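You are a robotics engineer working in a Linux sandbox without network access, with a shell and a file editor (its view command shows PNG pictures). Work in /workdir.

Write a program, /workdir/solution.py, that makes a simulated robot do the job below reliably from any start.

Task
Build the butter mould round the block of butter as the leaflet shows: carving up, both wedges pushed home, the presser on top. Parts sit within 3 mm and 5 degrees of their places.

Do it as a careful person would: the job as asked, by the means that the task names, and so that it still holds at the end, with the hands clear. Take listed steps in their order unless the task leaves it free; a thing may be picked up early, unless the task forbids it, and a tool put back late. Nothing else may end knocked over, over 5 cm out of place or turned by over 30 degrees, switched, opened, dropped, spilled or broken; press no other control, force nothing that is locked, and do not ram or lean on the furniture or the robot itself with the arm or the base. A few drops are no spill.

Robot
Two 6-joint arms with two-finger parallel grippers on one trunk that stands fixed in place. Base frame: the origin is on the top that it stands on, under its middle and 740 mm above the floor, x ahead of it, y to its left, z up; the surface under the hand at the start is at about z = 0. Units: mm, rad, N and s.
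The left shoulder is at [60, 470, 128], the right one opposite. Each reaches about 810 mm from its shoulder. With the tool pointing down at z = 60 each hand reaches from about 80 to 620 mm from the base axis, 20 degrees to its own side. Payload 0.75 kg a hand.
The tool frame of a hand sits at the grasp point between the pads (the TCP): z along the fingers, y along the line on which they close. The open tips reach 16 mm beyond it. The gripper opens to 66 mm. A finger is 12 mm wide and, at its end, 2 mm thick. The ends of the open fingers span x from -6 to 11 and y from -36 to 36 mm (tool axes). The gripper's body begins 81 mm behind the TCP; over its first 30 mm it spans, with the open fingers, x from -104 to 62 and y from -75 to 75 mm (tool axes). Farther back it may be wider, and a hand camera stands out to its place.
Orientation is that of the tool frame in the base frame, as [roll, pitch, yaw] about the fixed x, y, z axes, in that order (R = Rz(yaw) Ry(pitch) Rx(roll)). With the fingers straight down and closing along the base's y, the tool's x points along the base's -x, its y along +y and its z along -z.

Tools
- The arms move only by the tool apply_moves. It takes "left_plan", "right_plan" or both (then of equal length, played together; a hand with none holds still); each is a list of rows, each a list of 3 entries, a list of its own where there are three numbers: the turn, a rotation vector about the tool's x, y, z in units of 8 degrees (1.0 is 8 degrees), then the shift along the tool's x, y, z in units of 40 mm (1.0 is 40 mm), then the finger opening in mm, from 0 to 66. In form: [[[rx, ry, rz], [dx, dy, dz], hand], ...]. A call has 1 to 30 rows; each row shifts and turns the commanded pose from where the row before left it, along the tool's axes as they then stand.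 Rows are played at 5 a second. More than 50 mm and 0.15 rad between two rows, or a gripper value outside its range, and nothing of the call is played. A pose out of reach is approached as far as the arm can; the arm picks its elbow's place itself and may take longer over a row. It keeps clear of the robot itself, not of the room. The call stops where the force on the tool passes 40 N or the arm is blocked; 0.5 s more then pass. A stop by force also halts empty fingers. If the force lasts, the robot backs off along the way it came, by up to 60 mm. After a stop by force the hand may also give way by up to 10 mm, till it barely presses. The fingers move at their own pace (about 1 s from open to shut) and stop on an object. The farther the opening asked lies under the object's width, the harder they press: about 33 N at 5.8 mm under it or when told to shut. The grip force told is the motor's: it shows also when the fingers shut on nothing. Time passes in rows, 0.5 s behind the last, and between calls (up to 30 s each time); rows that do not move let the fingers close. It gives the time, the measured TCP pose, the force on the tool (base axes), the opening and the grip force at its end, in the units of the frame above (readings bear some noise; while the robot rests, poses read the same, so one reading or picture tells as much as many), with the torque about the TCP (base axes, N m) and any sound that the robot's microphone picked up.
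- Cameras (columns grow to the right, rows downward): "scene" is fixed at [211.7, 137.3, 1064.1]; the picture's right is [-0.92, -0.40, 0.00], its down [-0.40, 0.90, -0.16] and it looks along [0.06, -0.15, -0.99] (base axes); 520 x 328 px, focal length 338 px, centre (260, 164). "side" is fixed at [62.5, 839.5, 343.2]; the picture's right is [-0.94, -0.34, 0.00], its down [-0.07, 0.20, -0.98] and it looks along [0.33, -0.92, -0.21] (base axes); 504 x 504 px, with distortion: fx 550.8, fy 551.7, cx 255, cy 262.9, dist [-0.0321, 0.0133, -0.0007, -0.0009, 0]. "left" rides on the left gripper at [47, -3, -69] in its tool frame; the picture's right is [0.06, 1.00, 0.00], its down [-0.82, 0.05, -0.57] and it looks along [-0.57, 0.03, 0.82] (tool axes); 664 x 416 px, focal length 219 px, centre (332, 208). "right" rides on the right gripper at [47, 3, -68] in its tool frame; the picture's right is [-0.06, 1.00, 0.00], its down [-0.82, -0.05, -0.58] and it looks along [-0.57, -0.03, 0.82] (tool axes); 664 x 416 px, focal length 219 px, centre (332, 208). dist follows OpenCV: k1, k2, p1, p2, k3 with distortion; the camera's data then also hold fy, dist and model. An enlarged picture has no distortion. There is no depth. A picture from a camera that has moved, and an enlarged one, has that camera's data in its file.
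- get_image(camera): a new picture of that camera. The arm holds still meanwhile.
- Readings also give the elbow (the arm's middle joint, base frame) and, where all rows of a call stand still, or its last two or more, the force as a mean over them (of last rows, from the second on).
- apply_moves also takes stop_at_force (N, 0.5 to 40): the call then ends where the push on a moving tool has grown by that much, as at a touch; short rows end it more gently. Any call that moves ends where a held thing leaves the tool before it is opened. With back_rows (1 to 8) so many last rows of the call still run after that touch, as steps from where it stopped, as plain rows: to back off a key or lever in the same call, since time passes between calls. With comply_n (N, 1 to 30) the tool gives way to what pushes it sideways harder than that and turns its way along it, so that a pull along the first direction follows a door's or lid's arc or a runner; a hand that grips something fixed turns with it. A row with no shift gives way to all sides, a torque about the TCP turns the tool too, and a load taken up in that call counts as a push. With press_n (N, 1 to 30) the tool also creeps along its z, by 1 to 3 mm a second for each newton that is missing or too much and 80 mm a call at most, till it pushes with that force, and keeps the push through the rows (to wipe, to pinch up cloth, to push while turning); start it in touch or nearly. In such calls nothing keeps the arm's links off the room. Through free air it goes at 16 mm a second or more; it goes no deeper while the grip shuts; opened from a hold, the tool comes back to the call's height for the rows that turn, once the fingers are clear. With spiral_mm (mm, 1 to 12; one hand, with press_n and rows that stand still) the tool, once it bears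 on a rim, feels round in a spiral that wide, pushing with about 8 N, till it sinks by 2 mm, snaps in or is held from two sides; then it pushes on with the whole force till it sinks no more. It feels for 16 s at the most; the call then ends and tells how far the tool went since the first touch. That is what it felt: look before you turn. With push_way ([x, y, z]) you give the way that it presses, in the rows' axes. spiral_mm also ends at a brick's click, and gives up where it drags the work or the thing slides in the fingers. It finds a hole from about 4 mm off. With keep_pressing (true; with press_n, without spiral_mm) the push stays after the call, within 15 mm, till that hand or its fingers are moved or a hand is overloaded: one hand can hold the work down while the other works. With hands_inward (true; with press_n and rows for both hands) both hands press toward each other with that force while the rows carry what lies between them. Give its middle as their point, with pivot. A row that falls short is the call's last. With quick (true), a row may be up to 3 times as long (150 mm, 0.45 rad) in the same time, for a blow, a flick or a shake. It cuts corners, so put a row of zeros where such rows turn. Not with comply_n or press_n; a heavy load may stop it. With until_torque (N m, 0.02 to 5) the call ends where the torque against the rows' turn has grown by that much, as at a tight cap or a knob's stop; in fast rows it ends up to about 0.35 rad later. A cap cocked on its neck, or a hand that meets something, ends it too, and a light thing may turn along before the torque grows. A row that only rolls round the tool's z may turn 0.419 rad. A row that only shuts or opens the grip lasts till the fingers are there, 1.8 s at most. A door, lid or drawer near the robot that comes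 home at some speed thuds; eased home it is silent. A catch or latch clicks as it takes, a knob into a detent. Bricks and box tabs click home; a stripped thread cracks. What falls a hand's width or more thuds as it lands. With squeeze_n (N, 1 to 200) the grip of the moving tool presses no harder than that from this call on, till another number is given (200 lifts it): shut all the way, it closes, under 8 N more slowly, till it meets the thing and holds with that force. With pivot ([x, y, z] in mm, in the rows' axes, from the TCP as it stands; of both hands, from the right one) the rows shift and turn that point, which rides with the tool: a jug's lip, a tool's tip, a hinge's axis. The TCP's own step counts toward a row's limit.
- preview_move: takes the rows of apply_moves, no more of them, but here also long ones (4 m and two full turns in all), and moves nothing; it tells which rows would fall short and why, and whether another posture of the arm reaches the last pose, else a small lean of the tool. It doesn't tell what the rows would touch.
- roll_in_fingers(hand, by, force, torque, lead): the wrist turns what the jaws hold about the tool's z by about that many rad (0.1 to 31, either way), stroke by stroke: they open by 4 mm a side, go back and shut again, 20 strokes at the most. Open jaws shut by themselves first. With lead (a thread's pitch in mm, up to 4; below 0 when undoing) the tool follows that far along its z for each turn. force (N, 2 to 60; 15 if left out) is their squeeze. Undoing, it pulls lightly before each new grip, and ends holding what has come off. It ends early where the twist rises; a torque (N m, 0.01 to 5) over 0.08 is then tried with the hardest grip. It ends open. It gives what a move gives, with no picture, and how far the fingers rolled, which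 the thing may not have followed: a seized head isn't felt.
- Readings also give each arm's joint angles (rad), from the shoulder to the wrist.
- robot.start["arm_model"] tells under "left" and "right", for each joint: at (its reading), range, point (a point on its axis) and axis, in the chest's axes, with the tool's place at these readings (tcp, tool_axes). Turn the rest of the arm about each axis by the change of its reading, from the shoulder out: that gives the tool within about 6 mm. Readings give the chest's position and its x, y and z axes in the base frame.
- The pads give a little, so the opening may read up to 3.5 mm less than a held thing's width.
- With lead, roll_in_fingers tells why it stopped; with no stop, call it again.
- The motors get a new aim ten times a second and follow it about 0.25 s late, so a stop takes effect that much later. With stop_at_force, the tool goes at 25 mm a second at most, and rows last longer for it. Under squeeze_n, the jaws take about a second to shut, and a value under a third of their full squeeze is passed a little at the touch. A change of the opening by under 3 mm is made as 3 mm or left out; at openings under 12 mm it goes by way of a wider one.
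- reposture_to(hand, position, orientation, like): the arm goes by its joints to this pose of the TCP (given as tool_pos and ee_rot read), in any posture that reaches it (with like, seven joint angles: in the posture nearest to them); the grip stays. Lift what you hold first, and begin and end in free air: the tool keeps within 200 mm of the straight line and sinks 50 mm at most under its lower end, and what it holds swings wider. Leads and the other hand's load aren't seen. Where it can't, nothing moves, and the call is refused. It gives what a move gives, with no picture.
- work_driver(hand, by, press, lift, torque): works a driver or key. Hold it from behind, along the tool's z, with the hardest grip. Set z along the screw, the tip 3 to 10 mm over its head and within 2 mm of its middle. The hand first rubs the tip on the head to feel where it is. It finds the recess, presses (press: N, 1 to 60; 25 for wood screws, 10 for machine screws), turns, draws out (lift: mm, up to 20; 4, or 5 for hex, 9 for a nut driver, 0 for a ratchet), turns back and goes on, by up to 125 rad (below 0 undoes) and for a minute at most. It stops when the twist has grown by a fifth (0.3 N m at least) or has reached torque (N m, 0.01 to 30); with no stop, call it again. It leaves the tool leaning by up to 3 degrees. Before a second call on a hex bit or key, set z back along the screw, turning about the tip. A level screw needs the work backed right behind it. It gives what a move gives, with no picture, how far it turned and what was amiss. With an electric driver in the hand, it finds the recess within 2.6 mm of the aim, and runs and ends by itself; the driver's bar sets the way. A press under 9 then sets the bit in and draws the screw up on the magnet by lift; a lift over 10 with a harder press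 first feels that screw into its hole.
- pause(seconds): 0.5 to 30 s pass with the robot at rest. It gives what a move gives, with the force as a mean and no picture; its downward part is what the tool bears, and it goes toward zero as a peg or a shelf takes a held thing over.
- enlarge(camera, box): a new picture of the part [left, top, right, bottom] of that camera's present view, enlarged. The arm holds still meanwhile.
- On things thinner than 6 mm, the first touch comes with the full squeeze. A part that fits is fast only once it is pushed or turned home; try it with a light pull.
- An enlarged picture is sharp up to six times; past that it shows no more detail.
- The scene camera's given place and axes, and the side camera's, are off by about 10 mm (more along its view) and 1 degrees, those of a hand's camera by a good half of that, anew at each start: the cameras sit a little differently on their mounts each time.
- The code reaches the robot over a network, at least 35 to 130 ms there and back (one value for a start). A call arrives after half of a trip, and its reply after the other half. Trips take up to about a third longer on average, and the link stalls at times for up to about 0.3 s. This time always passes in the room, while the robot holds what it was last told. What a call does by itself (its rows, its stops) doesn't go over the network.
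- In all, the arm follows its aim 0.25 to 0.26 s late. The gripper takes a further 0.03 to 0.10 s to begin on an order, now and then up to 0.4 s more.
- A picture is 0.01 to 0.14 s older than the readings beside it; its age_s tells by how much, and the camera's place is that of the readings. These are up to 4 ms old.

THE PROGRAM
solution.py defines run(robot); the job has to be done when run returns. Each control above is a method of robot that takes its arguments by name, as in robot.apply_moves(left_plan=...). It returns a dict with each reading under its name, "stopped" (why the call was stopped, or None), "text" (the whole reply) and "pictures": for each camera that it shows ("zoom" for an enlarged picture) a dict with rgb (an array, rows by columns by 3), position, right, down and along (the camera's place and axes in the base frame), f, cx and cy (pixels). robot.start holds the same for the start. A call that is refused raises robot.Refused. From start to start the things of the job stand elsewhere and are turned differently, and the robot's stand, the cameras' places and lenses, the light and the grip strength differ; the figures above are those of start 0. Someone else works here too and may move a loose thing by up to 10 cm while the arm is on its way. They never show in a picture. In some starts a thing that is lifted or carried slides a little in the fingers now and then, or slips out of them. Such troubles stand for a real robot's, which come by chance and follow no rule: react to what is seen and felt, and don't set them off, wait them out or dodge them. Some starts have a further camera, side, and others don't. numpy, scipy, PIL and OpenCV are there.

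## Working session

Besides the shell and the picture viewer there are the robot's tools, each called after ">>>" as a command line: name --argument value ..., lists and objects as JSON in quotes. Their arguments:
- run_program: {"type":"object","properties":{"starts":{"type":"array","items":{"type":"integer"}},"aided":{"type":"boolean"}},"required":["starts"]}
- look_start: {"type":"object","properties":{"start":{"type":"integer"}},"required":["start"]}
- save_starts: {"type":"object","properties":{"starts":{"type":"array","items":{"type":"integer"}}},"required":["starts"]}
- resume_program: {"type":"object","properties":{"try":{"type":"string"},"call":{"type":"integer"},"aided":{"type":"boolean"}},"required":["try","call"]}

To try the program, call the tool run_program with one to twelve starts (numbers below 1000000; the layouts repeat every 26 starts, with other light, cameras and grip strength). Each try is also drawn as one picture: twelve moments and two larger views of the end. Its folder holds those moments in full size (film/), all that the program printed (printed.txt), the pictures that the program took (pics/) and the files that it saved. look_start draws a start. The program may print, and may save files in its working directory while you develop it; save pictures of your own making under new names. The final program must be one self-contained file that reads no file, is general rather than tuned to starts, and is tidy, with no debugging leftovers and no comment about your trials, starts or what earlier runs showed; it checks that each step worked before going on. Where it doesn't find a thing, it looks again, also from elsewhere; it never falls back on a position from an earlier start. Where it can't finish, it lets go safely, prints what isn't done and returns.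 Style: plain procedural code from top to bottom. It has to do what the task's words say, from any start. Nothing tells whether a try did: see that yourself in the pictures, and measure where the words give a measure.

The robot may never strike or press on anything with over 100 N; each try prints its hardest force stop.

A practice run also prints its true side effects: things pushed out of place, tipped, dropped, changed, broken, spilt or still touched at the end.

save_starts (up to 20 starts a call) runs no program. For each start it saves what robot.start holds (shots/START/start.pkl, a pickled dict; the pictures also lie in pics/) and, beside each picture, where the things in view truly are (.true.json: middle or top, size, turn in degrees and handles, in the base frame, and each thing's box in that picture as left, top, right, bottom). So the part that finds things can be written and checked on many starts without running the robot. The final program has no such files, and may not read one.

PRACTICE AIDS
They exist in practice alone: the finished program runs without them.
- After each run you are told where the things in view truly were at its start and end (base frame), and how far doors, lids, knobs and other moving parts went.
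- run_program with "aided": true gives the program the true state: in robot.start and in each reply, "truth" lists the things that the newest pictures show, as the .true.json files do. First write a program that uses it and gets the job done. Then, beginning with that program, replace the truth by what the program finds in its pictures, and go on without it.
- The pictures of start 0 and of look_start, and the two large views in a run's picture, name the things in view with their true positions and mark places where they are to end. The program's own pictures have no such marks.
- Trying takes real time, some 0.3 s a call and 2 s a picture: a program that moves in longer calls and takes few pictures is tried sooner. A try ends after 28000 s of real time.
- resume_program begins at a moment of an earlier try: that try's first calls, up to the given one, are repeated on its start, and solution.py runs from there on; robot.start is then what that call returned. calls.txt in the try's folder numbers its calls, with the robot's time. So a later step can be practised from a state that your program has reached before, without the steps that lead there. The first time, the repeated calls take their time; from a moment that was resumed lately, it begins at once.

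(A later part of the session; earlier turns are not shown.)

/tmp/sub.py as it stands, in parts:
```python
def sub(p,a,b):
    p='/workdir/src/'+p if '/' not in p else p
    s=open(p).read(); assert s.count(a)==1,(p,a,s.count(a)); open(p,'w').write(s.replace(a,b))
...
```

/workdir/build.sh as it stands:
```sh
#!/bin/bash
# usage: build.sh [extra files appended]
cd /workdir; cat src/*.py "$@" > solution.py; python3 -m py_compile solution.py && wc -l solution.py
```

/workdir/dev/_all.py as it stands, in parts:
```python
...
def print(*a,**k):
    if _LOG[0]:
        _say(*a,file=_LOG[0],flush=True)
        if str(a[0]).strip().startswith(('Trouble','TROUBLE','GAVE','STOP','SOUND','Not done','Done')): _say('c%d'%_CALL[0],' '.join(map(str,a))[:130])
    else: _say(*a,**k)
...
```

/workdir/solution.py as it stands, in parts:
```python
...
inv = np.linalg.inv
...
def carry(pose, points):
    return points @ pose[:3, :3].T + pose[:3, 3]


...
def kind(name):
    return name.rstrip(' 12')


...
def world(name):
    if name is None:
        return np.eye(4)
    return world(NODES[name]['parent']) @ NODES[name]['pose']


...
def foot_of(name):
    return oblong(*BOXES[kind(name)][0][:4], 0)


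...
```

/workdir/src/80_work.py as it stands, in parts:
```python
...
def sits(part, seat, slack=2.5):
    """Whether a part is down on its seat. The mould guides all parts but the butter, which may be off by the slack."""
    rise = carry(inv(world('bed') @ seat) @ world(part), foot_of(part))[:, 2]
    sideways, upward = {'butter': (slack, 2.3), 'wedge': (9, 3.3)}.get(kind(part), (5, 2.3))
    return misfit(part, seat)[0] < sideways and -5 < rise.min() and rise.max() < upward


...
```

```bash
cd /workdir && cat > /tmp/pres.py <<'E'
import glob,re,numpy as np,pickle
rows=[]
for d in sorted(glob.glob('runs/0[45]?_start*')+glob.glob('runs/060_start*')):
    try: t=open(d+'/log.txt').read()
    except: continue
    if 'Done: the mould' not in t: continue
    i=t.rfind(' presser ')
    i=[m.start() for m in re.finditer(r'PLAN c\d+ presser',t)]
    if not i: continue
    s=t[i[-1]:]
    m=re.findall(r'misfit (\S+) (\S+) \[(\S+) (\S+) (\S+)\|(\S+) (\S+) (\S+)\]',s)
    m=np.array(m,float)
    last=m[-1]; prev=m[-2]; hov=m[-3] if len(m)>2 else m[-2]
    rows.append((np.hypot(*last[2:4]),d[5:],last,prev,hov,s.count('WIGGLE')))
rows.sort(key=lambda r:-r[0])
for r in rows[:16]: print('%.1f'%r[0],r[1],r[2][2:],'held',r[3][2:5],'hover',r[4][2:5],r[5])
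print(len(rows),np.percentile([r[0] for r in rows],[50,75,90,97]))
E
python3 /tmp/pres.py; grep -n "PLAN c.* presser" -A40 runs/059_start336/log.txt | cut -c1-200 | tail -40
```

```text
2.3 056_start325 [ 2.2 -0.6 -0.2  0.1  0.  -0.2] held [ 0.7 -0.3  1.4] hover [ 0.3 -0.   0.3] 0
2.0 059_start336 [ 1.7  1.  -0.  -0.   0.1  0.3] held [1.4 1.  0.4] hover [-0.6  0.1 -1.7] 0
1.8 051_start315 [ 1.4 -1.2 -0.1 -0.3  0.2 -0.1] held [ 0.7 -1.2  2.1] hover [-0.1  0.2 -0.3] 0
1.8 044_start245 [-0.8 -1.6  0.2  0.   0.   0.1] held [-0.9 -1.6 -0.1] hover [-0.1  0.7  1.5] 0
1.7 060_start353 [ 0.5 -1.6 -0.  -0.2  0.   0.1] held [ 0.4 -1.6  0. ] hover [-0.5  0.1 -0.3] 0
1.6 059_start338 [-0.4 -1.6  0.1 -0.3  0.1 -0.1] held [-0.7 -1.5  0.5] hover [ 0.4  0.2 -1.1] 0
1.6 044_start244 [ 1.   1.3  0.2  0.1  0.  -0.4] held [1.5 0.4 1.2] hover [-0.4  0.4  1.7] 0
1.6 056_start339 [-1.6  0.1  0.1  0.3  0.  -0.1] held [-1.7  0.  -1.2] hover [ 0.4 -0.4 -0.1] 0
1.6 056_start326 [-0.7  1.4 -0.2  0.3  0.1 -0. ] held [-0.8  1.6  1.1] hover [-0.4  0.4  0. ] 1
1.5 048_start306 [ 0.8  1.3 -0.   0.1  0.1 -0.3] held [ 0.9  0.8 -1.1] hover [-0.7 -0.2 -0.1] 0
1.5 040_start208 [ 0.6 -1.4  0.1 -0.4  0.1  0. ] held [ 0.1 -0.5 -0.9] hover [ 0.  -0.2 -1.3] 0
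1.5 056_start323 [-0.2  1.5  0.2  0.6 -0.  -0. ] held [-0.9 -0.4  2.1] hover [-0.2 -0.3  0.3] 0
1.5 060_start348 [ 1.5  0.2  0.  -0.1 -0.   0. ] held [ 0.9 -0.   0.5] hover [ 0.3  0.4 -1.3] 0
1.5 048_start20 [-0.9  1.2 -0.   0.3 -0.   0.3] held [-0.6  1.1 -0.5] hover [ 0.3 -0.1  1.1] 0
1.5 059_start340 [ 1.3  0.7 -0.   0.2 -0.   0.5] held [ 1.2  0.8 -0.5] hover [-0.3 -0.4  0.1] 0
1.4 044_start242 [0.1 1.4 0.  0.2 0.  0.1] held [ 0.3  1.5 -0.7] hover [ 0.2 -0.  -0.7] 0
83 [0.92195445 1.30956756 1.55748482 1.81858382]
174:PLAN c846 presser right 0.1 at[ 0. -0. 47.] z[ 0.  -0.2 -1. ] x[ 0.   1.  -0.2] 1s
175-  look092 c850  0.96 v0.96 r[-0.6 -0.8 -1.3|-0.1 0.0 -0.0] go
176-  look093 c852  0.95 v0.95 go 1.3+1
177-  look094 c855  0.94 v0.94 go 1.7-0 0.7-0
178-  look095 c865  0.76 v0.78,0.86 r[-0.0 -0.4 -1.3|-0.3 -0.1 0.2] l[-0.1 -0.5 -0.5|0.2 -0.2 -0.1] g[-0.8 0.1 -0.4|0.1 0.0 -0.0] go 0.3+1 5.1-1
179-  look096 c873  0.84 v0.85,0.87 go 1.3+3 1.5-2 0.6-1 2.0+2 1.1-1 2.1-2
180-      misfit 2.1 2.5 [0.9 1.6 -2.1|0.7 0.0 0.2]
181-  look097 c881  0.74 v0.79,0.85 go 3.1-3 2.3+1 1.2+1 1.4+1 0.4-1 0.4-1
182-      misfit 0.6 2.2 [-0.6 0.1 -1.7|0.1 0.4 0.0]
183-  look098 c888  0.83 v0.86,0.89 go 1.0+4 1.4+1 1.7+2 1.9+1 1.5+1
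184-      misfit 2.1 0.6 [1.4 1.0 0.4|0.2 0.2 0.3]
185-  look099 c893  0.88 v0.88,0.89 go 1.2+1
186-      misfit 2.2 0.1 [1.7 1.0 -0.0|-0.0 0.1 0.3]
187-Done: the mould is built.
```

```bash
cd /workdir && ls /tmp/sub.py && python3 - <<'E'
exec(open('/tmp/sub.py').read())
sub('src/80_work.py','''    """Whether a part is down on its seat. The mould guides all parts but the butter, which may be off by the slack."""
    rise = carry(inv(world('bed') @ seat) @ world(part), foot_of(part))[:, 2]
    sideways, upward = {'butter': (slack, 2.3), 'wedge': (9, 3.3)}.get(kind(part), (5, 2.3))
''','''    """Whether a part is down on its seat. The butter and the presser have play there, which the slack limits."""
    rise = carry(inv(world('bed') @ seat) @ world(part), foot_of(part))[:, 2]
    limits = {'butter': (slack, 2.3), 'presser': (2 * slack - 0.5, 2.3), 'wedge': (9, 3.3)}
    sideways, upward = limits.get(kind(part), (5, 2.3))
''')
E
diff -r bak/src_058 src; ./build.sh dev/dbg.py; python3 -m py_compile solution.py && wc -l solution.py; df -h /workdir | tail -1
```

```text
/tmp/sub.py
diff -r bak/src_058/80_work.py src/80_work.py
165c165
<     """Whether a part is down on its seat. The mould guides all parts but the butter, which may be off by the slack."""
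---
>     """Whether a part is down on its seat. The butter and the presser have play there, which the slack limits."""
167c167,168
<     sideways, upward = {'butter': (slack, 2.3), 'wedge': (9, 3.3)}.get(kind(part), (5, 2.3))
---
>     limits = {'butter': (slack, 2.3), 'presser': (2 * slack - 0.5, 2.3), 'wedge': (9, 3.3)}
>     sideways, upward = limits.get(kind(part), (5, 2.3))
2307 solution.py
2307 solution.py
/dev/vda        252G   21G   61G  26% /
```

>>> run_program --starts '[363,369,370,371,372,373,374,375,376,377,378,379]'

```text
start 363: the program ran to its end; ended at 1206 s after 782 calls; force stops 0; side effects: none; picture: runs/062_start363/film.png
truly, at the start (base frame, mm): butter mould bed middle [246.0, 21.0, 32.0], turned 25.0 degrees; carved wheat plate middle [193.0, 245.0, 8.0], turned -88.0 degrees; block of cold butter middle [222.0, 457.0, 28.0], turned -109.0 degrees; grooved side board middle [428.0, 344.0, 61.0], turned -89.0 degrees; grooved side board middle [480.0, 346.0, 61.0], turned -89.0 degrees; end board middle [426.0, -156.0, 48.0], turned -13.0 degrees; end board middle [477.0, -167.0, 48.0], turned -13.0 degrees; wedge middle [391.0, -276.0, 57.0], turned -104.0 degrees; tie bar middle [563.0, -298.0, 8.0], turned 8.0 degrees; wedge middle [375.0, -336.0, 57.0], turned -104.0 degrees; tie bar middle [257.0, -373.0, 8.0], turned -8.0 degrees; presser middle [241.0, -214.0, 30.0], turned -178.0 degrees; wedge block middle [383.0, -306.0, 18.0], turned -104.0 degrees; short drying block middle [451.0, -161.0, 12.0], turned -103.0 degrees; leaflet middle [633.0, 8.0, 133.0], turned -94.0 degrees; long drying block middle [454.0, 345.0, 12.0], turned -89.0 degrees
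truly, at the end (base frame, mm): butter mould bed middle [245.0, 22.0, 32.0], turned 26.0 degrees; carved wheat plate middle [246.0, 22.0, 26.0], turned -154.0 degrees; block of cold butter middle [244.0, 22.0, 55.0], turned 26.0 degrees; grooved side board middle [261.0, -10.0, 65.0], turned -154.0 degrees; grooved side board middle [230.0, 54.0, 65.0], turned 26.0 degrees; end board middle [304.0, 51.0, 58.0], turned 26.0 degrees; end board middle [187.0, -6.0, 58.0], turned 26.0 degrees; wedge middle [224.0, 65.0, 67.0], turned 26.0 degrees; tie bar middle [174.0, -12.0, 105.0], turned 26.0 degrees; wedge middle [266.0, -21.0, 67.0], turned 26.0 degrees; tie bar middle [318.0, 57.0, 105.0], turned -154.0 degrees; presser middle [245.0, 22.0, 107.0], turned -154.0 degrees; butter slab middle [216.0, 430.0, 3.0], turned -82.0 degrees; wedge block middle [381.0, -308.0, 18.0], turned -105.0 degrees; long drying block middle [451.0, 345.0, 12.0], turned -88.0 degrees
c79   STOP 79 stopped in row 7 (left hand): the held thing left the tool; the commanded pose is now the measured one | t: 127.9 left_t
c79 Trouble: the butter slipped out of the left hand
c782 Done: the mould is built.
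real 1488 s, cpu 176 s seated 11 looks 118

start 369: the program ran to its end; ended at 1031 s after 657 calls; force stops 0; side effects: none; picture: runs/062_start369/film.png
truly, at the start (base frame, mm): butter mould bed middle [257.0, 56.0, 32.0], turned -78.0 degrees; carved wheat plate middle [240.0, 285.0, 8.0], turned 49.0 degrees; block of cold butter middle [226.0, 490.0, 28.0], turned -132.0 degrees; grooved side board middle [409.0, 255.0, 61.0], turned -79.0 degrees; grooved side board middle [460.0, 264.0, 61.0], turned -79.0 degrees; end board middle [378.0, -137.0, 48.0], turned 10.0 degrees; end board middle [429.0, -128.0, 48.0], turned 10.0 degrees; wedge middle [401.0, -235.0, 57.0], turned -88.0 degrees; tie bar middle [573.0, -169.0, 8.0], turned -88.0 degrees; wedge middle [403.0, -297.0, 57.0], turned -88.0 degrees; tie bar middle [149.0, -132.0, 8.0], turned -17.0 degrees; presser middle [283.0, -308.0, 30.0], turned 97.0 degrees; long drying block middle [434.0, 259.0, 12.0], turned -79.0 degrees; wedge block middle [402.0, -266.0, 18.0], turned -88.0 degrees; leaflet middle [615.0, 161.0, 133.0], turned -90.0 degrees; short drying block middle [403.0, -132.0, 12.0], turned -80.0 degrees
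truly, at the end (base frame, mm): butter mould bed middle [258.0, 55.0, 32.0], turned -79.0 degrees; carved wheat plate middle [258.0, 55.0, 26.0], turned -78.0 degrees; block of cold butter middle [257.0, 55.0, 55.0], turned 101.0 degrees; grooved side board middle [293.0, 63.0, 65.0], turned -79.0 degrees; grooved side board middle [222.0, 49.0, 65.0], turned 101.0 degrees; end board middle [245.0, 120.0, 58.0], turned -79.0 degrees; end board middle [271.0, -8.0, 58.0], turned -79.0 degrees; wedge middle [305.0, 64.0, 67.0], turned -79.0 degrees; tie bar middle [273.0, -23.0, 105.0], turned -79.0 degrees; wedge middle [210.0, 47.0, 67.0], turned -79.0 degrees; tie bar middle [242.0, 135.0, 105.0], turned -78.0 degrees; presser middle [258.0, 56.0, 107.0], turned -79.0 degrees; butter slab middle [271.0, 470.0, 3.0], turned -100.0 degrees; wedge block middle [398.0, -266.0, 18.0], turned -88.0 degrees; long drying block middle [433.0, 260.0, 12.0], turned -79.0 degrees
c42   STOP 42 stopped in row 18 (left hand): the held thing left the tool; the commanded pose is now the measured one | t: 58.5 left_t
c42 Trouble: the plate slipped out of the left hand
c657 Done: the mould is built.
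real 1331 s, cpu 179 s seated 11 looks 93

start 370: the program ran to its end; ended at 938 s after 602 calls; force stops 0; side effects: none; picture: runs/062_start370/film.png
truly, at the start (base frame, mm): butter mould bed middle [169.0, -33.0, 32.0], turned -99.0 degrees; carved wheat plate middle [247.0, 159.0, 8.0], turned -91.0 degrees; block of cold butter middle [238.0, 418.0, 26.0], turned -165.0 degrees; grooved side board middle [443.0, 289.0, 61.0], turned -85.0 degrees; grooved side board middle [494.0, 293.0, 61.0], turned -85.0 degrees; end board middle [354.0, -181.0, 48.0], turned 22.0 degrees; end board middle [402.0, -161.0, 48.0], turned 22.0 degrees; wedge middle [365.0, -327.0, 57.0], turned -102.0 degrees; tie bar middle [429.0, -491.0, 8.0], turned 48.0 degrees; wedge middle [352.0, -387.0, 57.0], turned -102.0 degrees; tie bar middle [324.0, -502.0, 8.0], turned 39.0 degrees; presser middle [229.0, -271.0, 30.0], turned 66.0 degrees; wedge block middle [358.0, -357.0, 18.0], turned -102.0 degrees; short drying block middle [378.0, -171.0, 12.0], turned -68.0 degrees; long drying block middle [469.0, 291.0, 12.0], turned -85.0 degrees; leaflet middle [651.0, -36.0, 133.0], turned -89.0 degrees
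truly, at the end (base frame, mm): butter mould bed middle [169.0, -34.0, 32.0], turned -99.0 degrees; carved wheat plate middle [168.0, -35.0, 26.0], turned -99.0 degrees; block of cold butter middle [169.0, -36.0, 55.0], turned -99.0 degrees; grooved side board middle [204.0, -40.0, 65.0], turned -99.0 degrees; grooved side board middle [134.0, -29.0, 65.0], turned 81.0 degrees; end board middle [180.0, 30.0, 58.0], turned 81.0 degrees; end board middle [158.0, -99.0, 58.0], turned 81.0 degrees; wedge middle [122.0, -26.0, 67.0], turned 81.0 degrees; tie bar middle [182.0, 44.0, 105.0], turned 81.0 degrees; wedge middle [216.0, -43.0, 67.0], turned -99.0 degrees; tie bar middle [156.0, -113.0, 105.0], turned 80.0 degrees; presser middle [170.0, -35.0, 107.0], turned 81.0 degrees; butter slab middle [312.0, 377.0, 3.0], turned -93.0 degrees; wedge block middle [355.0, -358.0, 18.0], turned -103.0 degrees; long drying block middle [467.0, 291.0, 12.0], turned -85.0 degrees
c602 Done: the mould is built.
real 1173 s, cpu 113 s seated 11 looks 94

start 371: the program ran to its end; ended at 963 s after 619 calls; force stops 0; side effects: none; picture: runs/062_start371/film.png
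truly, at the start (base frame, mm): butter mould bed middle [365.0, -117.0, 32.0], turned 142.0 degrees; carved wheat plate middle [135.0, 73.0, 8.0], turned 28.0 degrees; block of cold butter middle [188.0, 318.0, 28.0], turned 58.0 degrees; grooved side board middle [376.0, 234.0, 61.0], turned -107.0 degrees; grooved side board middle [426.0, 219.0, 61.0], turned -107.0 degrees; end board middle [426.0, -329.0, 48.0], turned 15.0 degrees; end board middle [476.0, -316.0, 48.0], turned 15.0 degrees; wedge middle [420.0, -436.0, 57.0], turned -75.0 degrees; tie bar middle [185.0, -267.0, 8.0], turned 140.0 degrees; wedge middle [435.0, -496.0, 57.0], turned -75.0 degrees; tie bar middle [494.0, -596.0, 8.0], turned 108.0 degrees; presser middle [216.0, -537.0, 30.0], turned 47.0 degrees; short drying block middle [451.0, -323.0, 12.0], turned -75.0 degrees; long drying block middle [401.0, 226.0, 12.0], turned -107.0 degrees; wedge block middle [427.0, -466.0, 18.0], turned -75.0 degrees; leaflet middle [640.0, -26.0, 133.0], turned -95.0 degrees
truly, at the end (base frame, mm): butter mould bed middle [367.0, -116.0, 32.0], turned 143.0 degrees; carved wheat plate middle [368.0, -116.0, 26.0], turned -37.0 degrees; block of cold butter middle [367.0, -117.0, 55.0], turned -37.0 degrees; grooved side board middle [345.0, -144.0, 65.0], turned 143.0 degrees; grooved side board middle [389.0, -88.0, 65.0], turned -37.0 degrees; end board middle [419.0, -155.0, 58.0], turned -37.0 degrees; end board middle [315.0, -76.0, 58.0], turned -37.0 degrees; wedge middle [397.0, -78.0, 67.0], turned -37.0 degrees; tie bar middle [432.0, -165.0, 105.0], turned 142.0 degrees; wedge middle [338.0, -154.0, 67.0], turned -37.0 degrees; tie bar middle [304.0, -67.0, 105.0], turned 142.0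 degrees; presser middle [368.0, -116.0, 107.0], turned 143.0 degrees; butter slab middle [232.0, 302.0, 3.0], turned -113.0 degrees; wedge block middle [426.0, -465.0, 18.0], turned -75.0 degrees; short drying block middle [449.0, -323.0, 12.0], turned -75.0 degrees; long drying block middle [400.0, 227.0, 12.0], turned -107.0 degrees
c619 Done: the mould is built.
real 1286 s, cpu 134 s seated 11 looks 100

start 372: the program ran to its end; ended at 996 s after 634 calls; force stops 0; side effects: none; picture: runs/062_start372/film.png
truly, at the start (base frame, mm): butter mould bed middle [352.0, 12.0, 32.0], turned 90.0 degrees; carved wheat plate middle [280.0, 217.0, 8.0], turned -79.0 degrees; block of cold butter middle [298.0, 485.0, 28.0], turned -42.0 degrees; grooved side board middle [389.0, 265.0, 61.0], turned -79.0 degrees; grooved side board middle [440.0, 275.0, 61.0], turned -79.0 degrees; end board middle [351.0, -170.0, 48.0], turned -3.0 degrees; end board middle [403.0, -172.0, 48.0], turned -3.0 degrees; wedge middle [348.0, -342.0, 57.0], turned -123.0 degrees; tie bar middle [199.0, 72.0, 8.0], turned -25.0 degrees; wedge middle [315.0, -395.0, 57.0], turned -123.0 degrees; tie bar middle [464.0, -241.0, 8.0], turned -17.0 degrees; presser middle [117.0, -103.0, 30.0], turned 30.0 degrees; short drying block middle [377.0, -171.0, 12.0], turned -93.0 degrees; wedge block middle [331.0, -369.0, 18.0], turned -123.0 degrees; long drying block middle [415.0, 270.0, 12.0], turned -79.0 degrees; leaflet middle [647.0, -84.0, 133.0], turned -88.0 degrees
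truly, at the end (base frame, mm): butter mould bed middle [353.0, 13.0, 32.0], turned 90.0 degrees; carved wheat plate middle [354.0, 13.0, 26.0], turned 90.0 degrees; block of cold butter middle [354.0, 13.0, 55.0], turned -90.0 degrees; grooved side board middle [389.0, 13.0, 65.0], turned -90.0 degrees; grooved side board middle [317.0, 13.0, 65.0], turned 90.0 degrees; end board middle [353.0, -52.0, 58.0], turned 90.0 degrees; end board middle [353.0, 79.0, 58.0], turned 90.0 degrees; wedge middle [305.0, 14.0, 67.0], turned -90.0 degrees; tie bar middle [353.0, 94.0, 105.0], turned -90.0 degrees; wedge middle [401.0, 13.0, 67.0], turned 90.0 degrees; tie bar middle [353.0, -68.0, 105.0], turned -90.0 degrees; presser middle [353.0, 13.0, 107.0], turned -90.0 degrees; butter slab middle [262.0, 451.0, 3.0], turned -118.0 degrees; wedge block middle [330.0, -370.0, 18.0], turned -123.0 degrees; long drying block middle [411.0, 271.0, 12.0], turned -79.0 degrees
c634 Done: the mould is built.
real 1354 s, cpu 174 s seated 11 looks 98

start 373: the program ran to its end; ended at 944 s after 618 calls; force stops 0; side effects: none; picture: runs/062_start373/film.png
truly, at the start (base frame, mm): butter mould bed middle [387.0, -50.0, 32.0], turned -1.0 degrees; carved wheat plate middle [150.0, 98.0, 8.0], turned -144.0 degrees; block of cold butter middle [208.0, 402.0, 26.0], turned 101.0 degrees; grooved side board middle [415.0, 191.0, 61.0], turned -98.0 degrees; grooved side board middle [466.0, 184.0, 61.0], turned -98.0 degrees; end board middle [497.0, -188.0, 48.0], turned -26.0 degrees; end board middle [544.0, -210.0, 48.0], turned -26.0 degrees; wedge middle [436.0, -326.0, 57.0], turned -91.0 degrees; tie bar middle [102.0, -298.0, 8.0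], turned 88.0 degrees; wedge middle [435.0, -388.0, 57.0], turned -91.0 degrees; tie bar middle [258.0, -204.0, 8.0], turned 154.0 degrees; presser middle [348.0, -205.0, 30.0], turned -78.0 degrees; wedge block middle [436.0, -357.0, 18.0], turned -91.0 degrees; long drying block middle [440.0, 188.0, 12.0], turned -98.0 degrees; leaflet middle [616.0, 107.0, 133.0], turned -91.0 degrees; short drying block middle [521.0, -199.0, 12.0], turned -116.0 degrees
truly, at the end (base frame, mm): butter mould bed middle [388.0, -49.0, 32.0], turned -1.0 degrees; carved wheat plate middle [387.0, -50.0, 26.0], turned 179.0 degrees; block of cold butter middle [387.0, -50.0, 55.0], turned -2.0 degrees; grooved side board middle [387.0, -85.0, 65.0], turned 179.0 degrees; grooved side board middle [389.0, -14.0, 65.0], turned -1.0 degrees; end board middle [453.0, -51.0, 58.0], turned -1.0 degrees; end board middle [322.0, -47.0, 58.0], turned -1.0 degrees; wedge middle [387.0, -97.0, 67.0], turned -1.0 degrees; tie bar middle [308.0, -47.0, 105.0], turned 178.0 degrees; wedge middle [390.0, -2.0, 67.0], turned -1.0 degrees; tie bar middle [468.0, -52.0, 105.0], turned 178.0 degrees; presser middle [388.0, -50.0, 107.0], turned -1.0 degrees; butter slab middle [167.0, 309.0, 3.0], turned -96.0 degrees; wedge block middle [434.0, -358.0, 18.0], turned -92.0 degrees
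c618 Done: the mould is built.
real 1197 s, cpu 127 s seated 11 looks 97

start 374: the program ran to its end; ended at 955 s after 616 calls; force stops 0; side effects: none; picture: runs/062_start374/film.png
truly, at the start (base frame, mm): butter mould bed middle [269.0, 44.0, 32.0], turned -7.0 degrees; carved wheat plate middle [263.0, 202.0, 8.0], turned -21.0 degrees; block of cold butter middle [237.0, 425.0, 28.0], turned -87.0 degrees; grooved side board middle [427.0, 263.0, 61.0], turned -83.0 degrees; grooved side board middle [478.0, 269.0, 61.0], turned -83.0 degrees; end board middle [441.0, -111.0, 48.0], turned -23.0 degrees; end board middle [489.0, -131.0, 48.0], turned -23.0 degrees; wedge middle [341.0, -217.0, 57.0], turned -93.0 degrees; tie bar middle [103.0, -186.0, 8.0], turned -67.0 degrees; wedge middle [338.0, -279.0, 57.0], turned -93.0 degrees; tie bar middle [191.0, -335.0, 8.0], turned -92.0 degrees; presser middle [231.0, -86.0, 30.0], turned 9.0 degrees; long drying block middle [452.0, 266.0, 12.0], turned -83.0 degrees; wedge block middle [339.0, -248.0, 18.0], turned -93.0 degrees; short drying block middle [465.0, -121.0, 12.0], turned -113.0 degrees; leaflet middle [644.0, 39.0, 133.0], turned -88.0 degrees
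truly, at the end (base frame, mm): butter mould bed middle [269.0, 45.0, 32.0], turned -7.0 degrees; carved wheat plate middle [269.0, 45.0, 26.0], turned 173.0 degrees; block of cold butter middle [268.0, 44.0, 55.0], turned -7.0 degrees; grooved side board middle [264.0, 9.0, 65.0], turned 173.0 degrees; grooved side board middle [272.0, 81.0, 65.0], turned -7.0 degrees; end board middle [333.0, 37.0, 58.0], turned -7.0 degrees; end board middle [204.0, 52.0, 58.0], turned -7.0 degrees; wedge middle [262.0, -3.0, 67.0], turned 173.0 degrees; tie bar middle [189.0, 54.0, 105.0], turned -6.0 degrees; wedge middle [275.0, 92.0, 67.0], turned -7.0 degrees; tie bar middle [348.0, 35.0, 105.0], turned 174.0 degrees; presser middle [270.0, 44.0, 107.0], turned -7.0 degrees; butter slab middle [271.0, 417.0, 3.0], turned -68.0 degrees; wedge block middle [338.0, -251.0, 18.0], turned -93.0 degrees; long drying block middle [451.0, 266.0, 12.0], turned -83.0 degrees
c283   STOP 283 stopped in row 7 (right hand): the held thing left the tool; the commanded pose is now the measured one | t: 412.5 left
c283 Trouble: the end board slipped out of the right hand
c616 Done: the mould is built.
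real 1254 s, cpu 136 s seated 11 looks 91

start 375: the program ran to its end; ended at 955 s after 599 calls; force stops 0; side effects: none; picture: runs/062_start375/film.png
truly, at the start (base frame, mm): butter mould bed middle [294.0, 84.0, 32.0], turned 56.0 degrees; carved wheat plate middle [281.0, 315.0, 8.0], turned -147.0 degrees; block of cold butter middle [231.0, 438.0, 28.0], turned 175.0 degrees; grooved side board middle [397.0, 393.0, 61.0], turned -95.0 degrees; grooved side board middle [449.0, 388.0, 61.0], turned -95.0 degrees; end board middle [327.0, -107.0, 48.0], turned -28.0 degrees; end board middle [373.0, -132.0, 48.0], turned -28.0 degrees; wedge middle [303.0, -286.0, 57.0], turned -73.0 degrees; tie bar middle [200.0, -412.0, 8.0], turned 154.0 degrees; wedge middle [322.0, -345.0, 57.0], turned -73.0 degrees; tie bar middle [395.0, -325.0, 8.0], turned 11.0 degrees; presser middle [113.0, -233.0, 30.0], turned 118.0 degrees; wedge block middle [313.0, -315.0, 18.0], turned -73.0 degrees; long drying block middle [423.0, 390.0, 12.0], turned -95.0 degrees; short drying block middle [350.0, -120.0, 12.0], turned -118.0 degrees; leaflet middle [632.0, 44.0, 133.0], turned -99.0 degrees
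truly, at the end (base frame, mm): butter mould bed middle [295.0, 87.0, 32.0], turned 56.0 degrees; carved wheat plate middle [295.0, 88.0, 26.0], turned 56.0 degrees; block of cold butter middle [294.0, 87.0, 55.0], turned 56.0 degrees; grooved side board middle [265.0, 106.0, 65.0], turned 56.0 degrees; grooved side board middle [325.0, 67.0, 65.0], turned -123.0 degrees; end board middle [331.0, 141.0, 58.0], turned 57.0 degrees; end board middle [259.0, 32.0, 58.0], turned 57.0 degrees; wedge middle [255.0, 113.0, 67.0], turned 56.0 degrees; tie bar middle [251.0, 19.0, 105.0], turned 57.0 degrees; wedge middle [335.0, 60.0, 67.0], turned -123.0 degrees; tie bar middle [340.0, 154.0, 105.0], turned -123.0 degrees; presser middle [296.0, 86.0, 107.0], turned 57.0 degrees; butter slab middle [261.0, 478.0, 3.0], turned -63.0 degrees; wedge block middle [311.0, -316.0, 18.0], turned -73.0 degrees; long drying block middle [420.0, 391.0, 12.0], turned -95.0 degrees
c599 Done: the mould is built.
real 1348 s, cpu 189 s seated 11 looks 92

start 376: the program ran to its end; ended at 915 s after 567 calls; force stops 0; side effects: none; picture: runs/062_start376/film.png
truly, at the start (base frame, mm): butter mould bed middle [392.0, 65.0, 32.0], turned 158.0 degrees; carved wheat plate middle [163.0, 267.0, 8.0], turned -145.0 degrees; block of cold butter middle [251.0, 543.0, 27.0], turned 106.0 degrees; grooved side board middle [428.0, 356.0, 61.0], turned -89.0 degrees; grooved side board middle [480.0, 357.0, 61.0], turned -89.0 degrees; end board middle [425.0, -125.0, 48.0], turned -7.0 degrees; end board middle [476.0, -131.0, 48.0], turned -7.0 degrees; wedge middle [484.0, -250.0, 57.0], turned -56.0 degrees; tie bar middle [183.0, 5.0, 8.0], turned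 -159.0 degrees; wedge middle [519.0, -302.0, 57.0], turned -56.0 degrees; tie bar middle [104.0, -233.0, 8.0], turned -19.0 degrees; presser middle [290.0, -136.0, 30.0], turned -150.0 degrees; long drying block middle [454.0, 357.0, 12.0], turned -89.0 degrees; leaflet middle [653.0, 86.0, 133.0], turned -92.0 degrees; butter slab middle [291.0, 453.0, 3.0], turned -87.0 degrees; short drying block middle [451.0, -128.0, 12.0], turned -97.0 degrees
truly, at the end (base frame, mm): butter mould bed middle [393.0, 65.0, 32.0], turned 158.0 degrees; carved wheat plate middle [393.0, 65.0, 26.0], turned -22.0 degrees; block of cold butter middle [393.0, 66.0, 55.0], turned 158.0 degrees; grooved side board middle [379.0, 31.0, 65.0], turned 158.0 degrees; grooved side board middle [406.0, 98.0, 65.0], turned -22.0 degrees; end board middle [453.0, 41.0, 58.0], turned -22.0 degrees; end board middle [332.0, 89.0, 58.0], turned -22.0 degrees; wedge middle [410.0, 110.0, 67.0], turned 158.0 degrees; tie bar middle [319.0, 94.0, 105.0], turned -22.0 degrees; wedge middle [374.0, 21.0, 67.0], turned -22.0 degrees; tie bar middle [467.0, 35.0, 105.0], turned 158.0 degrees; presser middle [393.0, 65.0, 107.0], turned 158.0 degrees; butter slab middle [291.0, 453.0, 3.0], turned -87.0 degrees; long drying block middle [454.0, 357.0, 12.0], turned -89.0 degrees
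c567 Done: the mould is built.
real 1178 s, cpu 119 s seated 11 looks 89

start 377: the program ran to its end; ended at 953 s after 646 calls; force stops 0; side effects: none; picture: runs/062_start377/film.png
truly, at the start (base frame, mm): butter mould bed middle [382.0, -30.0, 32.0], turned -74.0 degrees; carved wheat plate middle [121.0, 41.0, 8.0], turned 82.0 degrees; block of cold butter middle [71.0, 295.0, 22.0], turned 59.0 degrees; grooved side board middle [396.0, 254.0, 61.0], turned -94.0 degrees; grooved side board middle [448.0, 250.0, 61.0], turned -94.0 degrees; end board middle [385.0, -241.0, 48.0], turned 5.0 degrees; end board middle [437.0, -236.0, 48.0], turned 5.0 degrees; wedge middle [541.0, -363.0, 57.0], turned -95.0 degrees; tie bar middle [257.0, -499.0, 8.0], turned 39.0 degrees; wedge middle [536.0, -425.0, 57.0], turned -95.0 degrees; tie bar middle [223.0, -113.0, 8.0], turned 40.0 degrees; presser middle [202.0, -257.0, 30.0], turned 149.0 degrees; short drying block middle [411.0, -238.0, 12.0], turned -85.0 degrees; long drying block middle [422.0, 252.0, 12.0], turned -94.0 degrees; leaflet middle [606.0, -94.0, 133.0], turned -85.0 degrees; wedge block middle [538.0, -394.0, 18.0], turned -95.0 degrees
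truly, at the end (base frame, mm): butter mould bed middle [382.0, -29.0, 32.0], turned -74.0 degrees; carved wheat plate middle [382.0, -28.0, 26.0], turned 106.0 degrees; block of cold butter middle [383.0, -28.0, 55.0], turned -74.0 degrees; grooved side board middle [348.0, -38.0, 65.0], turned 106.0 degrees; grooved side board middle [417.0, -19.0, 65.0], turned -74.0 degrees; end board middle [365.0, 34.0, 58.0], turned 106.0 degrees; end board middle [400.0, -91.0, 58.0], turned -74.0 degrees; wedge middle [428.0, -15.0, 67.0], turned -74.0 degrees; tie bar middle [404.0, -106.0, 105.0], turned -74.0 degrees; wedge middle [336.0, -41.0, 67.0], turned -74.0 degrees; tie bar middle [360.0, 49.0, 105.0], turned 106.0 degrees; presser middle [381.0, -28.0, 107.0], turned -74.0 degrees; butter slab middle [270.0, 320.0, 3.0], turned -90.0 degrees; long drying block middle [419.0, 253.0, 12.0], turned -94.0 degrees; short drying block middle [410.0, -239.0, 12.0], turned -84.0 degrees
c646 Done: the mould is built.
real 1253 s, cpu 117 s seated 11 looks 92

start 378: the program ran to its end; ended at 1172 s after 780 calls; force stops 0; side effects: none; picture: runs/062_start378/film.png
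truly, at the start (base frame, mm): butter mould bed middle [407.0, -8.0, 32.0], turned 61.0 degrees; carved wheat plate middle [213.0, 84.0, 8.0], turned -22.0 degrees; block of cold butter middle [186.0, 340.0, 28.0], turned 123.0 degrees; grooved side board middle [358.0, 241.0, 61.0], turned -95.0 degrees; grooved side board middle [410.0, 237.0, 61.0], turned -95.0 degrees; end board middle [294.0, -260.0, 48.0], turned 16.0 degrees; end board middle [344.0, -246.0, 48.0], turned 16.0 degrees; wedge middle [435.0, -382.0, 57.0], turned -113.0 degrees; tie bar middle [181.0, -318.0, 8.0], turned 62.0 degrees; wedge middle [410.0, -439.0, 57.0], turned -113.0 degrees; tie bar middle [224.0, -418.0, 8.0], turned -163.0 degrees; presser middle [197.0, -118.0, 30.0], turned -79.0 degrees; short drying block middle [319.0, -253.0, 12.0], turned -74.0 degrees; long drying block middle [384.0, 239.0, 12.0], turned -95.0 degrees; wedge block middle [422.0, -410.0, 18.0], turned -113.0 degrees; butter slab middle [223.0, 343.0, 3.0], turned -83.0 degrees
truly, at the end (base frame, mm): butter mould bed middle [409.0, -8.0, 32.0], turned 61.0 degrees; carved wheat plate middle [410.0, -8.0, 26.0], turned -119.0 degrees; block of cold butter middle [409.0, -9.0, 55.0], turned -119.0 degrees; grooved side board middle [441.0, -25.0, 65.0], turned -119.0 degrees; grooved side board middle [378.0, 9.0, 65.0], turned 61.0 degrees; end board middle [441.0, 50.0, 58.0], turned -119.0 degrees; end board middle [378.0, -65.0, 58.0], turned -119.0 degrees; wedge middle [451.0, -31.0, 67.0], turned 61.0 degrees; tie bar middle [448.0, 63.0, 105.0], turned 61.0 degrees; wedge middle [367.0, 14.0, 67.0], turned -119.0 degrees; tie bar middle [371.0, -78.0, 105.0], turned -119.0 degrees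; presser middle [409.0, -9.0, 107.0], turned -118.0 degrees; butter slab middle [223.0, 343.0, 3.0], turned -83.0 degrees; wedge block middle [420.0, -411.0, 18.0], turned -114.0 degrees; short drying block middle [319.0, -253.0, 12.0], turned -74.0 degrees; long drying block middle [382.0, 239.0, 12.0], turned -95.0 degrees
c780 Done: the mould is built.
real 1479 s, cpu 158 s seated 11 looks 118

start 379: the program ran to its end; ended at 1190 s after 788 calls; force stops 0; side effects: none; picture: runs/062_start379/film.png
truly, at the start (base frame, mm): butter mould bed middle [333.0, -169.0, 32.0], turned 0.0 degrees; carved wheat plate middle [127.0, -13.0, 8.0], turned -11.0 degrees; block of cold butter middle [115.0, 273.0, 22.0], turned -101.0 degrees; grooved side board middle [348.0, 73.0, 61.0], turned -114.0 degrees; grooved side board middle [395.0, 51.0, 61.0], turned -114.0 degrees; end board middle [382.0, -322.0, 48.0], turned 5.0 degrees; end board middle [434.0, -317.0, 48.0], turned 5.0 degrees; wedge middle [380.0, -418.0, 57.0], turned -90.0 degrees; tie bar middle [307.0, -471.0, 8.0], turned 161.0 degrees; wedge middle [380.0, -480.0, 57.0], turned -90.0 degrees; tie bar middle [204.0, -568.0, 8.0], turned -69.0 degrees; presser middle [271.0, -305.0, 30.0], turned -7.0 degrees; butter slab middle [270.0, 270.0, 3.0], turned -90.0 degrees; short drying block middle [408.0, -320.0, 12.0], turned -85.0 degrees; wedge block middle [380.0, -449.0, 18.0], turned -90.0 degrees; leaflet middle [587.0, -172.0, 133.0], turned -91.0 degrees
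truly, at the end (base frame, mm): butter mould bed middle [331.0, -168.0, 32.0], turned 0.0 degrees; carved wheat plate middle [330.0, -169.0, 26.0], turned 0.0 degrees; block of cold butter middle [332.0, -167.0, 55.0], turned 180.0 degrees; grooved side board middle [332.0, -132.0, 65.0], turned 0.0 degrees; grooved side board middle [331.0, -204.0, 65.0], turned 180.0 degrees; end board middle [266.0, -168.0, 58.0], turned 0.0 degrees; end board middle [397.0, -168.0, 58.0], turned 0.0 degrees; wedge middle [332.0, -120.0, 67.0], turned 0.0 degrees; tie bar middle [252.0, -168.0, 105.0], turned 180.0 degrees; wedge middle [332.0, -216.0, 67.0], turned 180.0 degrees; tie bar middle [413.0, -169.0, 105.0], turned 0.0 degrees; presser middle [331.0, -168.0, 107.0], turned 179.0 degrees; wedge block middle [377.0, -449.0, 18.0], turned -90.0 degrees; butter slab middle [270.0, 270.0, 3.0], turned -90.0 degrees; short drying block middle [406.0, -320.0, 12.0], turned -85.0 degrees
c456 Trouble: the wedge does not sit right
c485 Trouble: the right hand did not get hold of the wedge
c519 Trouble: the wedge is so held that the fingers would not fit into the mould
c788 Done: the mould is built.
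real 1540 s, cpu 217 s seated 11 looks 115
```

```bash
cd /workdir; cp -r src bak/src_062; awk '/PLAN c.* wedge/{f=1} f' runs/062_start379/log.txt | cut -c1-230 | head -70
```

```text
PLAN c334 wedge 1 right 0.2 at[-0. -0. 87.] z[-0.  0. -1.] x[-0. -1. -0.] 1s
  look047 c339  0.84 v0.82 r[0.5 -0.3 1.3|-0.1 0.2 0.0] go
  look048 c341  0.89 v0.83 go 0.8+0
  look049 c343  0.80 v0.83 go 1.4-1
  look050 c353  0.74 v0.92,0.87 r[0.1 0.2 0.3|0.1 0.0 0.1] l[0.3 -0.2 -0.6|0.0 0.1 -0.0] g[-0.6 -0.1 0.7|-0.4 1.0 0.1] go 0.7-1 2.1-1
  look051 c356  0.76 v0.94,0.89 go 0.7+1
      misfit 1.0 1.0 [-0.0 0.9 1.0|0.1 -0.1 0.0]
  look052 c367  0.80 v0.94,0.91 go 1.2+0 1.8+0 0.5+0 1.6+2 1.3+0 1.5+1 1.3+2 1.9+2 1.0+2
      misfit 2.3 2.6 [-0.4 -2.4 2.3|-0.8 0.3 -0.1]
  look053 c370  0.79 v0.94,0.90 go 1.2-1
      misfit 1.0 1.1 [-0.9 -0.3 -1.0|-0.3 0.4 0.2]
  look054 c380  0.77 v0.94,0.91 go 2.3-0 1.1-0 0.5-2 1.1-1 0.9-1 0.6-2 0.9-1 1.2+2
      misfit 1.3 1.3 [1.0 0.7 -1.1|0.4 -0.2 0.3]
  look055 c385  0.56 v0.90,0.88 / 0.74 v0.93,0.90 go 4.0+15 0.4-0
  look056 c390  0.76 v0.96,0.90 go 2.8-2
      misfit 5.1 1.9 [1.7 4.9 -1.2|2.4 -0.5 0.2]
PLAN c390 wedge 2 right 0.2 at[-0.  0. 87.] z[-0.  0. -1.] x[-0. -1.  0.] 2s
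  look057 c394  0.86 v0.86 r[-0.1 -0.1 0.8|0.1 0.2 0.1] go
  look058 c396  0.89 v0.88 go 1.2-0
  look059 c398  0.78 v0.84 go 0.7+1
  look060 c408  0.80 v0.93,0.87 r[0.1 -0.2 -0.1|0.2 0.3 -0.1] l[-0.5 0.2 -0.3|-0.1 0.2 0.1] g[-0.5 -0.1 0.5|-0.3 1.2 0.0] go 0.9+1 2.3-2
  look061 c413  0.82 v0.94,0.88 go 1.5-1 1.3-2 1.3-0
      misfit 0.6 0.6 [0.1 0.5 0.6|-0.3 0.1 -0.3]
  look062 c427  0.84 v0.95,0.88 go 2.2+2 0.6+2 0.4+2 1.9+2 1.4+1 2.2+2 1.8+1 1.3+1 1.6+2 1.7+2 2.3-2 0.9-0
      misfit 2.4 1.3 [1.0 2.2 -1.1|-0.0 -0.1 -0.1]
  look063 c435  0.83 v0.94,0.88 go 1.8+2 2.7+1 1.6-0 1.7-1 1.6-1 0.6-1
      misfit 0.8 0.8 [-0.1 -0.7 -0.8|-0.3 -0.2 -0.0]
  look064 c446  0.68 v0.95,0.89 / 0.69 v0.95,0.88 go 1.0-1 1.6-2 1.6-3 2.3-1 0.3-2 1.1-1 0.3-1 0.8-1 1.4+2
      misfit 0.9 0.6 [-0.6 0.5 -0.4|1.2 -0.0 -0.3]
  look065 c451  0.43 v0.91,0.87 / 0.50 v0.91,0.86 / 0.25 v0.90,0.84 / 0.66 v0.93,0.86 go 4.8+12 0.2-0
  look066 c456  0.48 v0.89,0.85 / 0.59 v0.95,0.86 / 0.43 v0.95,0.84 / 0.48 v0.96,0.85 / 0.69 v0.95,0.86 / 0.67 v0.94,0.86 go 1.4-2
      misfit 16.0 16.9 [-1.1 -14.9 -17.5|-1.6 0.3 0.2]
Trouble: the wedge does not sit right
SEARCH scene camera 1 missing [] ('slab', '[270.1 270.2 -0.0|0.0 -0.0 -90.1]')
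PLAN c469 wedge 2 right 0.3 at[-0. -0. 87.] z[-0.  0. -1.] x[-1.  0. -0.] 3s
  look067 c473  0.50 v0.90 / 0.50 v0.90 / 0.48 v0.91 / 0.64 v0.94 / 0.54 v0.90 / 0.52 v0.90 r[0.2 -0.4 0.4|0.4 -0.2 0.0] go
  look068 c477  0.31 v0.86 / 0.65 v0.88 / 0.71 v0.89 / 0.68 v0.89 go 2.2+2 2.2-2 0.7-0
  look069 c479  0.41 v0.87 / 0.59 v0.90 / 0.41 v0.87 / 0.59 v0.90 / 0.41 v0.87 / 0.59 v0.90 / 0.41 v0.87 / 0.59 v0.90 go 0.6+0
Trouble: the right hand did not get hold of the wedge
PLAN c497 wedge 2 right 5.7 at[-0.  0. 87.] z[-0.  -0.8 -0.6] x[-0.  -0.6  0.8] 1s
  look070 c500  0.14 v0.86 / 0.11 v0.86 / 0.45 v0.89 / 0.45 v0.89 / 0.07 v0.87 / 0.23 v0.86 r[0.9 0.7 0.9|-0.2 0.3 -0.1] go 2.0+1 0.8+0 0.6-1
  look071 c503  0.35 v0.88 / 0.44 v0.89 / 0.53 v0.90 / 0.53 v0.90 / 0.35 v0.88 / 0.44 v0.89 / 0.53 v0.90 / 0.53 v0.90 go 1.8-2 0.4-0
  look072 c507  0.54 v0.91 / 0.41 v0.89 / 0.50 v0.91 / 0.48 v0.91 / 0.54 v0.91 / 0.36 v0.89 / 0.50 v0.91 / 0.47 v0.90 go 1.6+2 2.6-1 0.6-0
  look073 c519  0.22 v0.73,0.77 / 0.33 v0.77,0.77 / 0.73 v0.86,0.87 r[0.4 1.2 -1.5|-0.1 0.3 -0.2] l[0.4 -0.6 0.4|0.0 0.1 0.2] g[6.9 -0.1 -11.0|-0.3 -4.3 0.2] go 4.6+2 4.2-4 0.8-1 5.5-0
Trouble: the wedge is so held that the fingers would not fit into the mould
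  look074 c520  0.64 v0.64 / 0.65 v0.65 / 0.45 v0.45 / 0.48 v0.48 go
PLAN c533 none for ['wedge 2'] 8s
PLAN c545 wedge 2 right 0.2 at[-0.  0. 87.] z[-0.  0. -1.] x[-0. -1. -0.] 11s
  look075 c548  0.81 v0.81 r[-0.4 -0.1 -1.6|-0.0 -0.1 0.1] go 0.2+0 0.5+0 0.6-0 1.2+0 0.5-0 0.4+0 1.0+5 1.3-2
  look076 c550  0.86 v0.86 go 0.6-1
  look077 c552  0.68 v0.68 / 0.68 v0.68 / 0.68 v0.68 / 0.68 v0.68 go 1.2-1
  look078 c563  0.87 v0.94,0.87 r[-0.0 -0.3 -0.1|0.2 0.3 -0.0] l[-0.3 0.3 0.1|0.1 0.0 -0.0] g[0.5 -0.1 1.2|-0.1 -0.3 0.0] go 0.7-1 2.4-3
  look079 c567  0.87 v0.97,0.86 go 1.5-0 0.9-0
      misfit 1.5 0.4 [-0.8 1.3 -0.2|-0.2 0.2 -0.0]
  look080 c578  0.86 v0.96,0.88 go 1.3-0 1.7+0 1.1-1 1.3+1 2.4-1 2.0-1 0.3-1 0.9+1 0.9+1
      misfit 0.4 0.8 [-0.3 -0.1 0.7|0.6 0.4 -0.1]
  look081 c589  0.71 v0.96,0.89 / 0.71 v0.96,0.89 go 1.6-1 1.8-0 0.6-1 0.9-1 0.6+0 1.4+1 1.6+0 1.0-0 0.9+3
      misfit 0.6 0.3 [-0.3 0.6 -0.2|0.4 -0.1 -0.1]
  look082 c594  0.39 v0.92,0.85 / 0.47 v0.93,0.85 / 0.40 v0.89,0.83 / 0.44 v0.89,0.83 / 0.32 v0.85,0.83 / 0.42 v0.89,0.83 / 0.25 v0.82,0.83 / 0.37 v0.86,0.83 go 5.3+15 1.1-1
  look083 c599  0.71 v0.93,0.85 / 0.71 v0.93,0.86 go 1.5-1
      misfit 1.0 1.1 [-0.9 -0.4 -1.0|-0.8 0.2 -0.3]
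PLAN c599 tie bar 2 right 0.4 at[ 0. -0.  8.] z[ 0. -0. -1.] x[ 1. -0.  0.] 4s
  look084 c605  0.71 v0.71 / 0.68 v0.68 / 0.71 v0.71 r[0.2 0.5 -0.1|-0.0 -0.1 0.1] go
  look085 c607  0.82 v0.82 go 0.7+1
  look086 c612  0.85 v0.85 go 2.3+0 2.2-1 1.4+2 1.0-1
  look087 c622  0.81 v0.87,0.90 r[-0.3 -0.4 -0.6|0.1 -0.1 0.1] l[-0.1 -0.4 0.1|0.1 -0.1 0.0] g[0.5 0.1 2.7|-0.2 -0.4 0.1] go 1.1-1 1.8-2
  look088 c627  0.84 v0.87,0.90 go 1.3+1 1.3-0 0.7-1
      misfit 1.2 1.1 [-0.8 -0.7 -0.8|-0.3 -0.3 0.2]
  look089 c633  0.83 v0.83,0.89 go 1.1-0 1.1-0 0.8-0 1.2+3
      misfit 1.5 0.4 [-1.1 1.0 -0.3|0.1 0.0 0.0]
```

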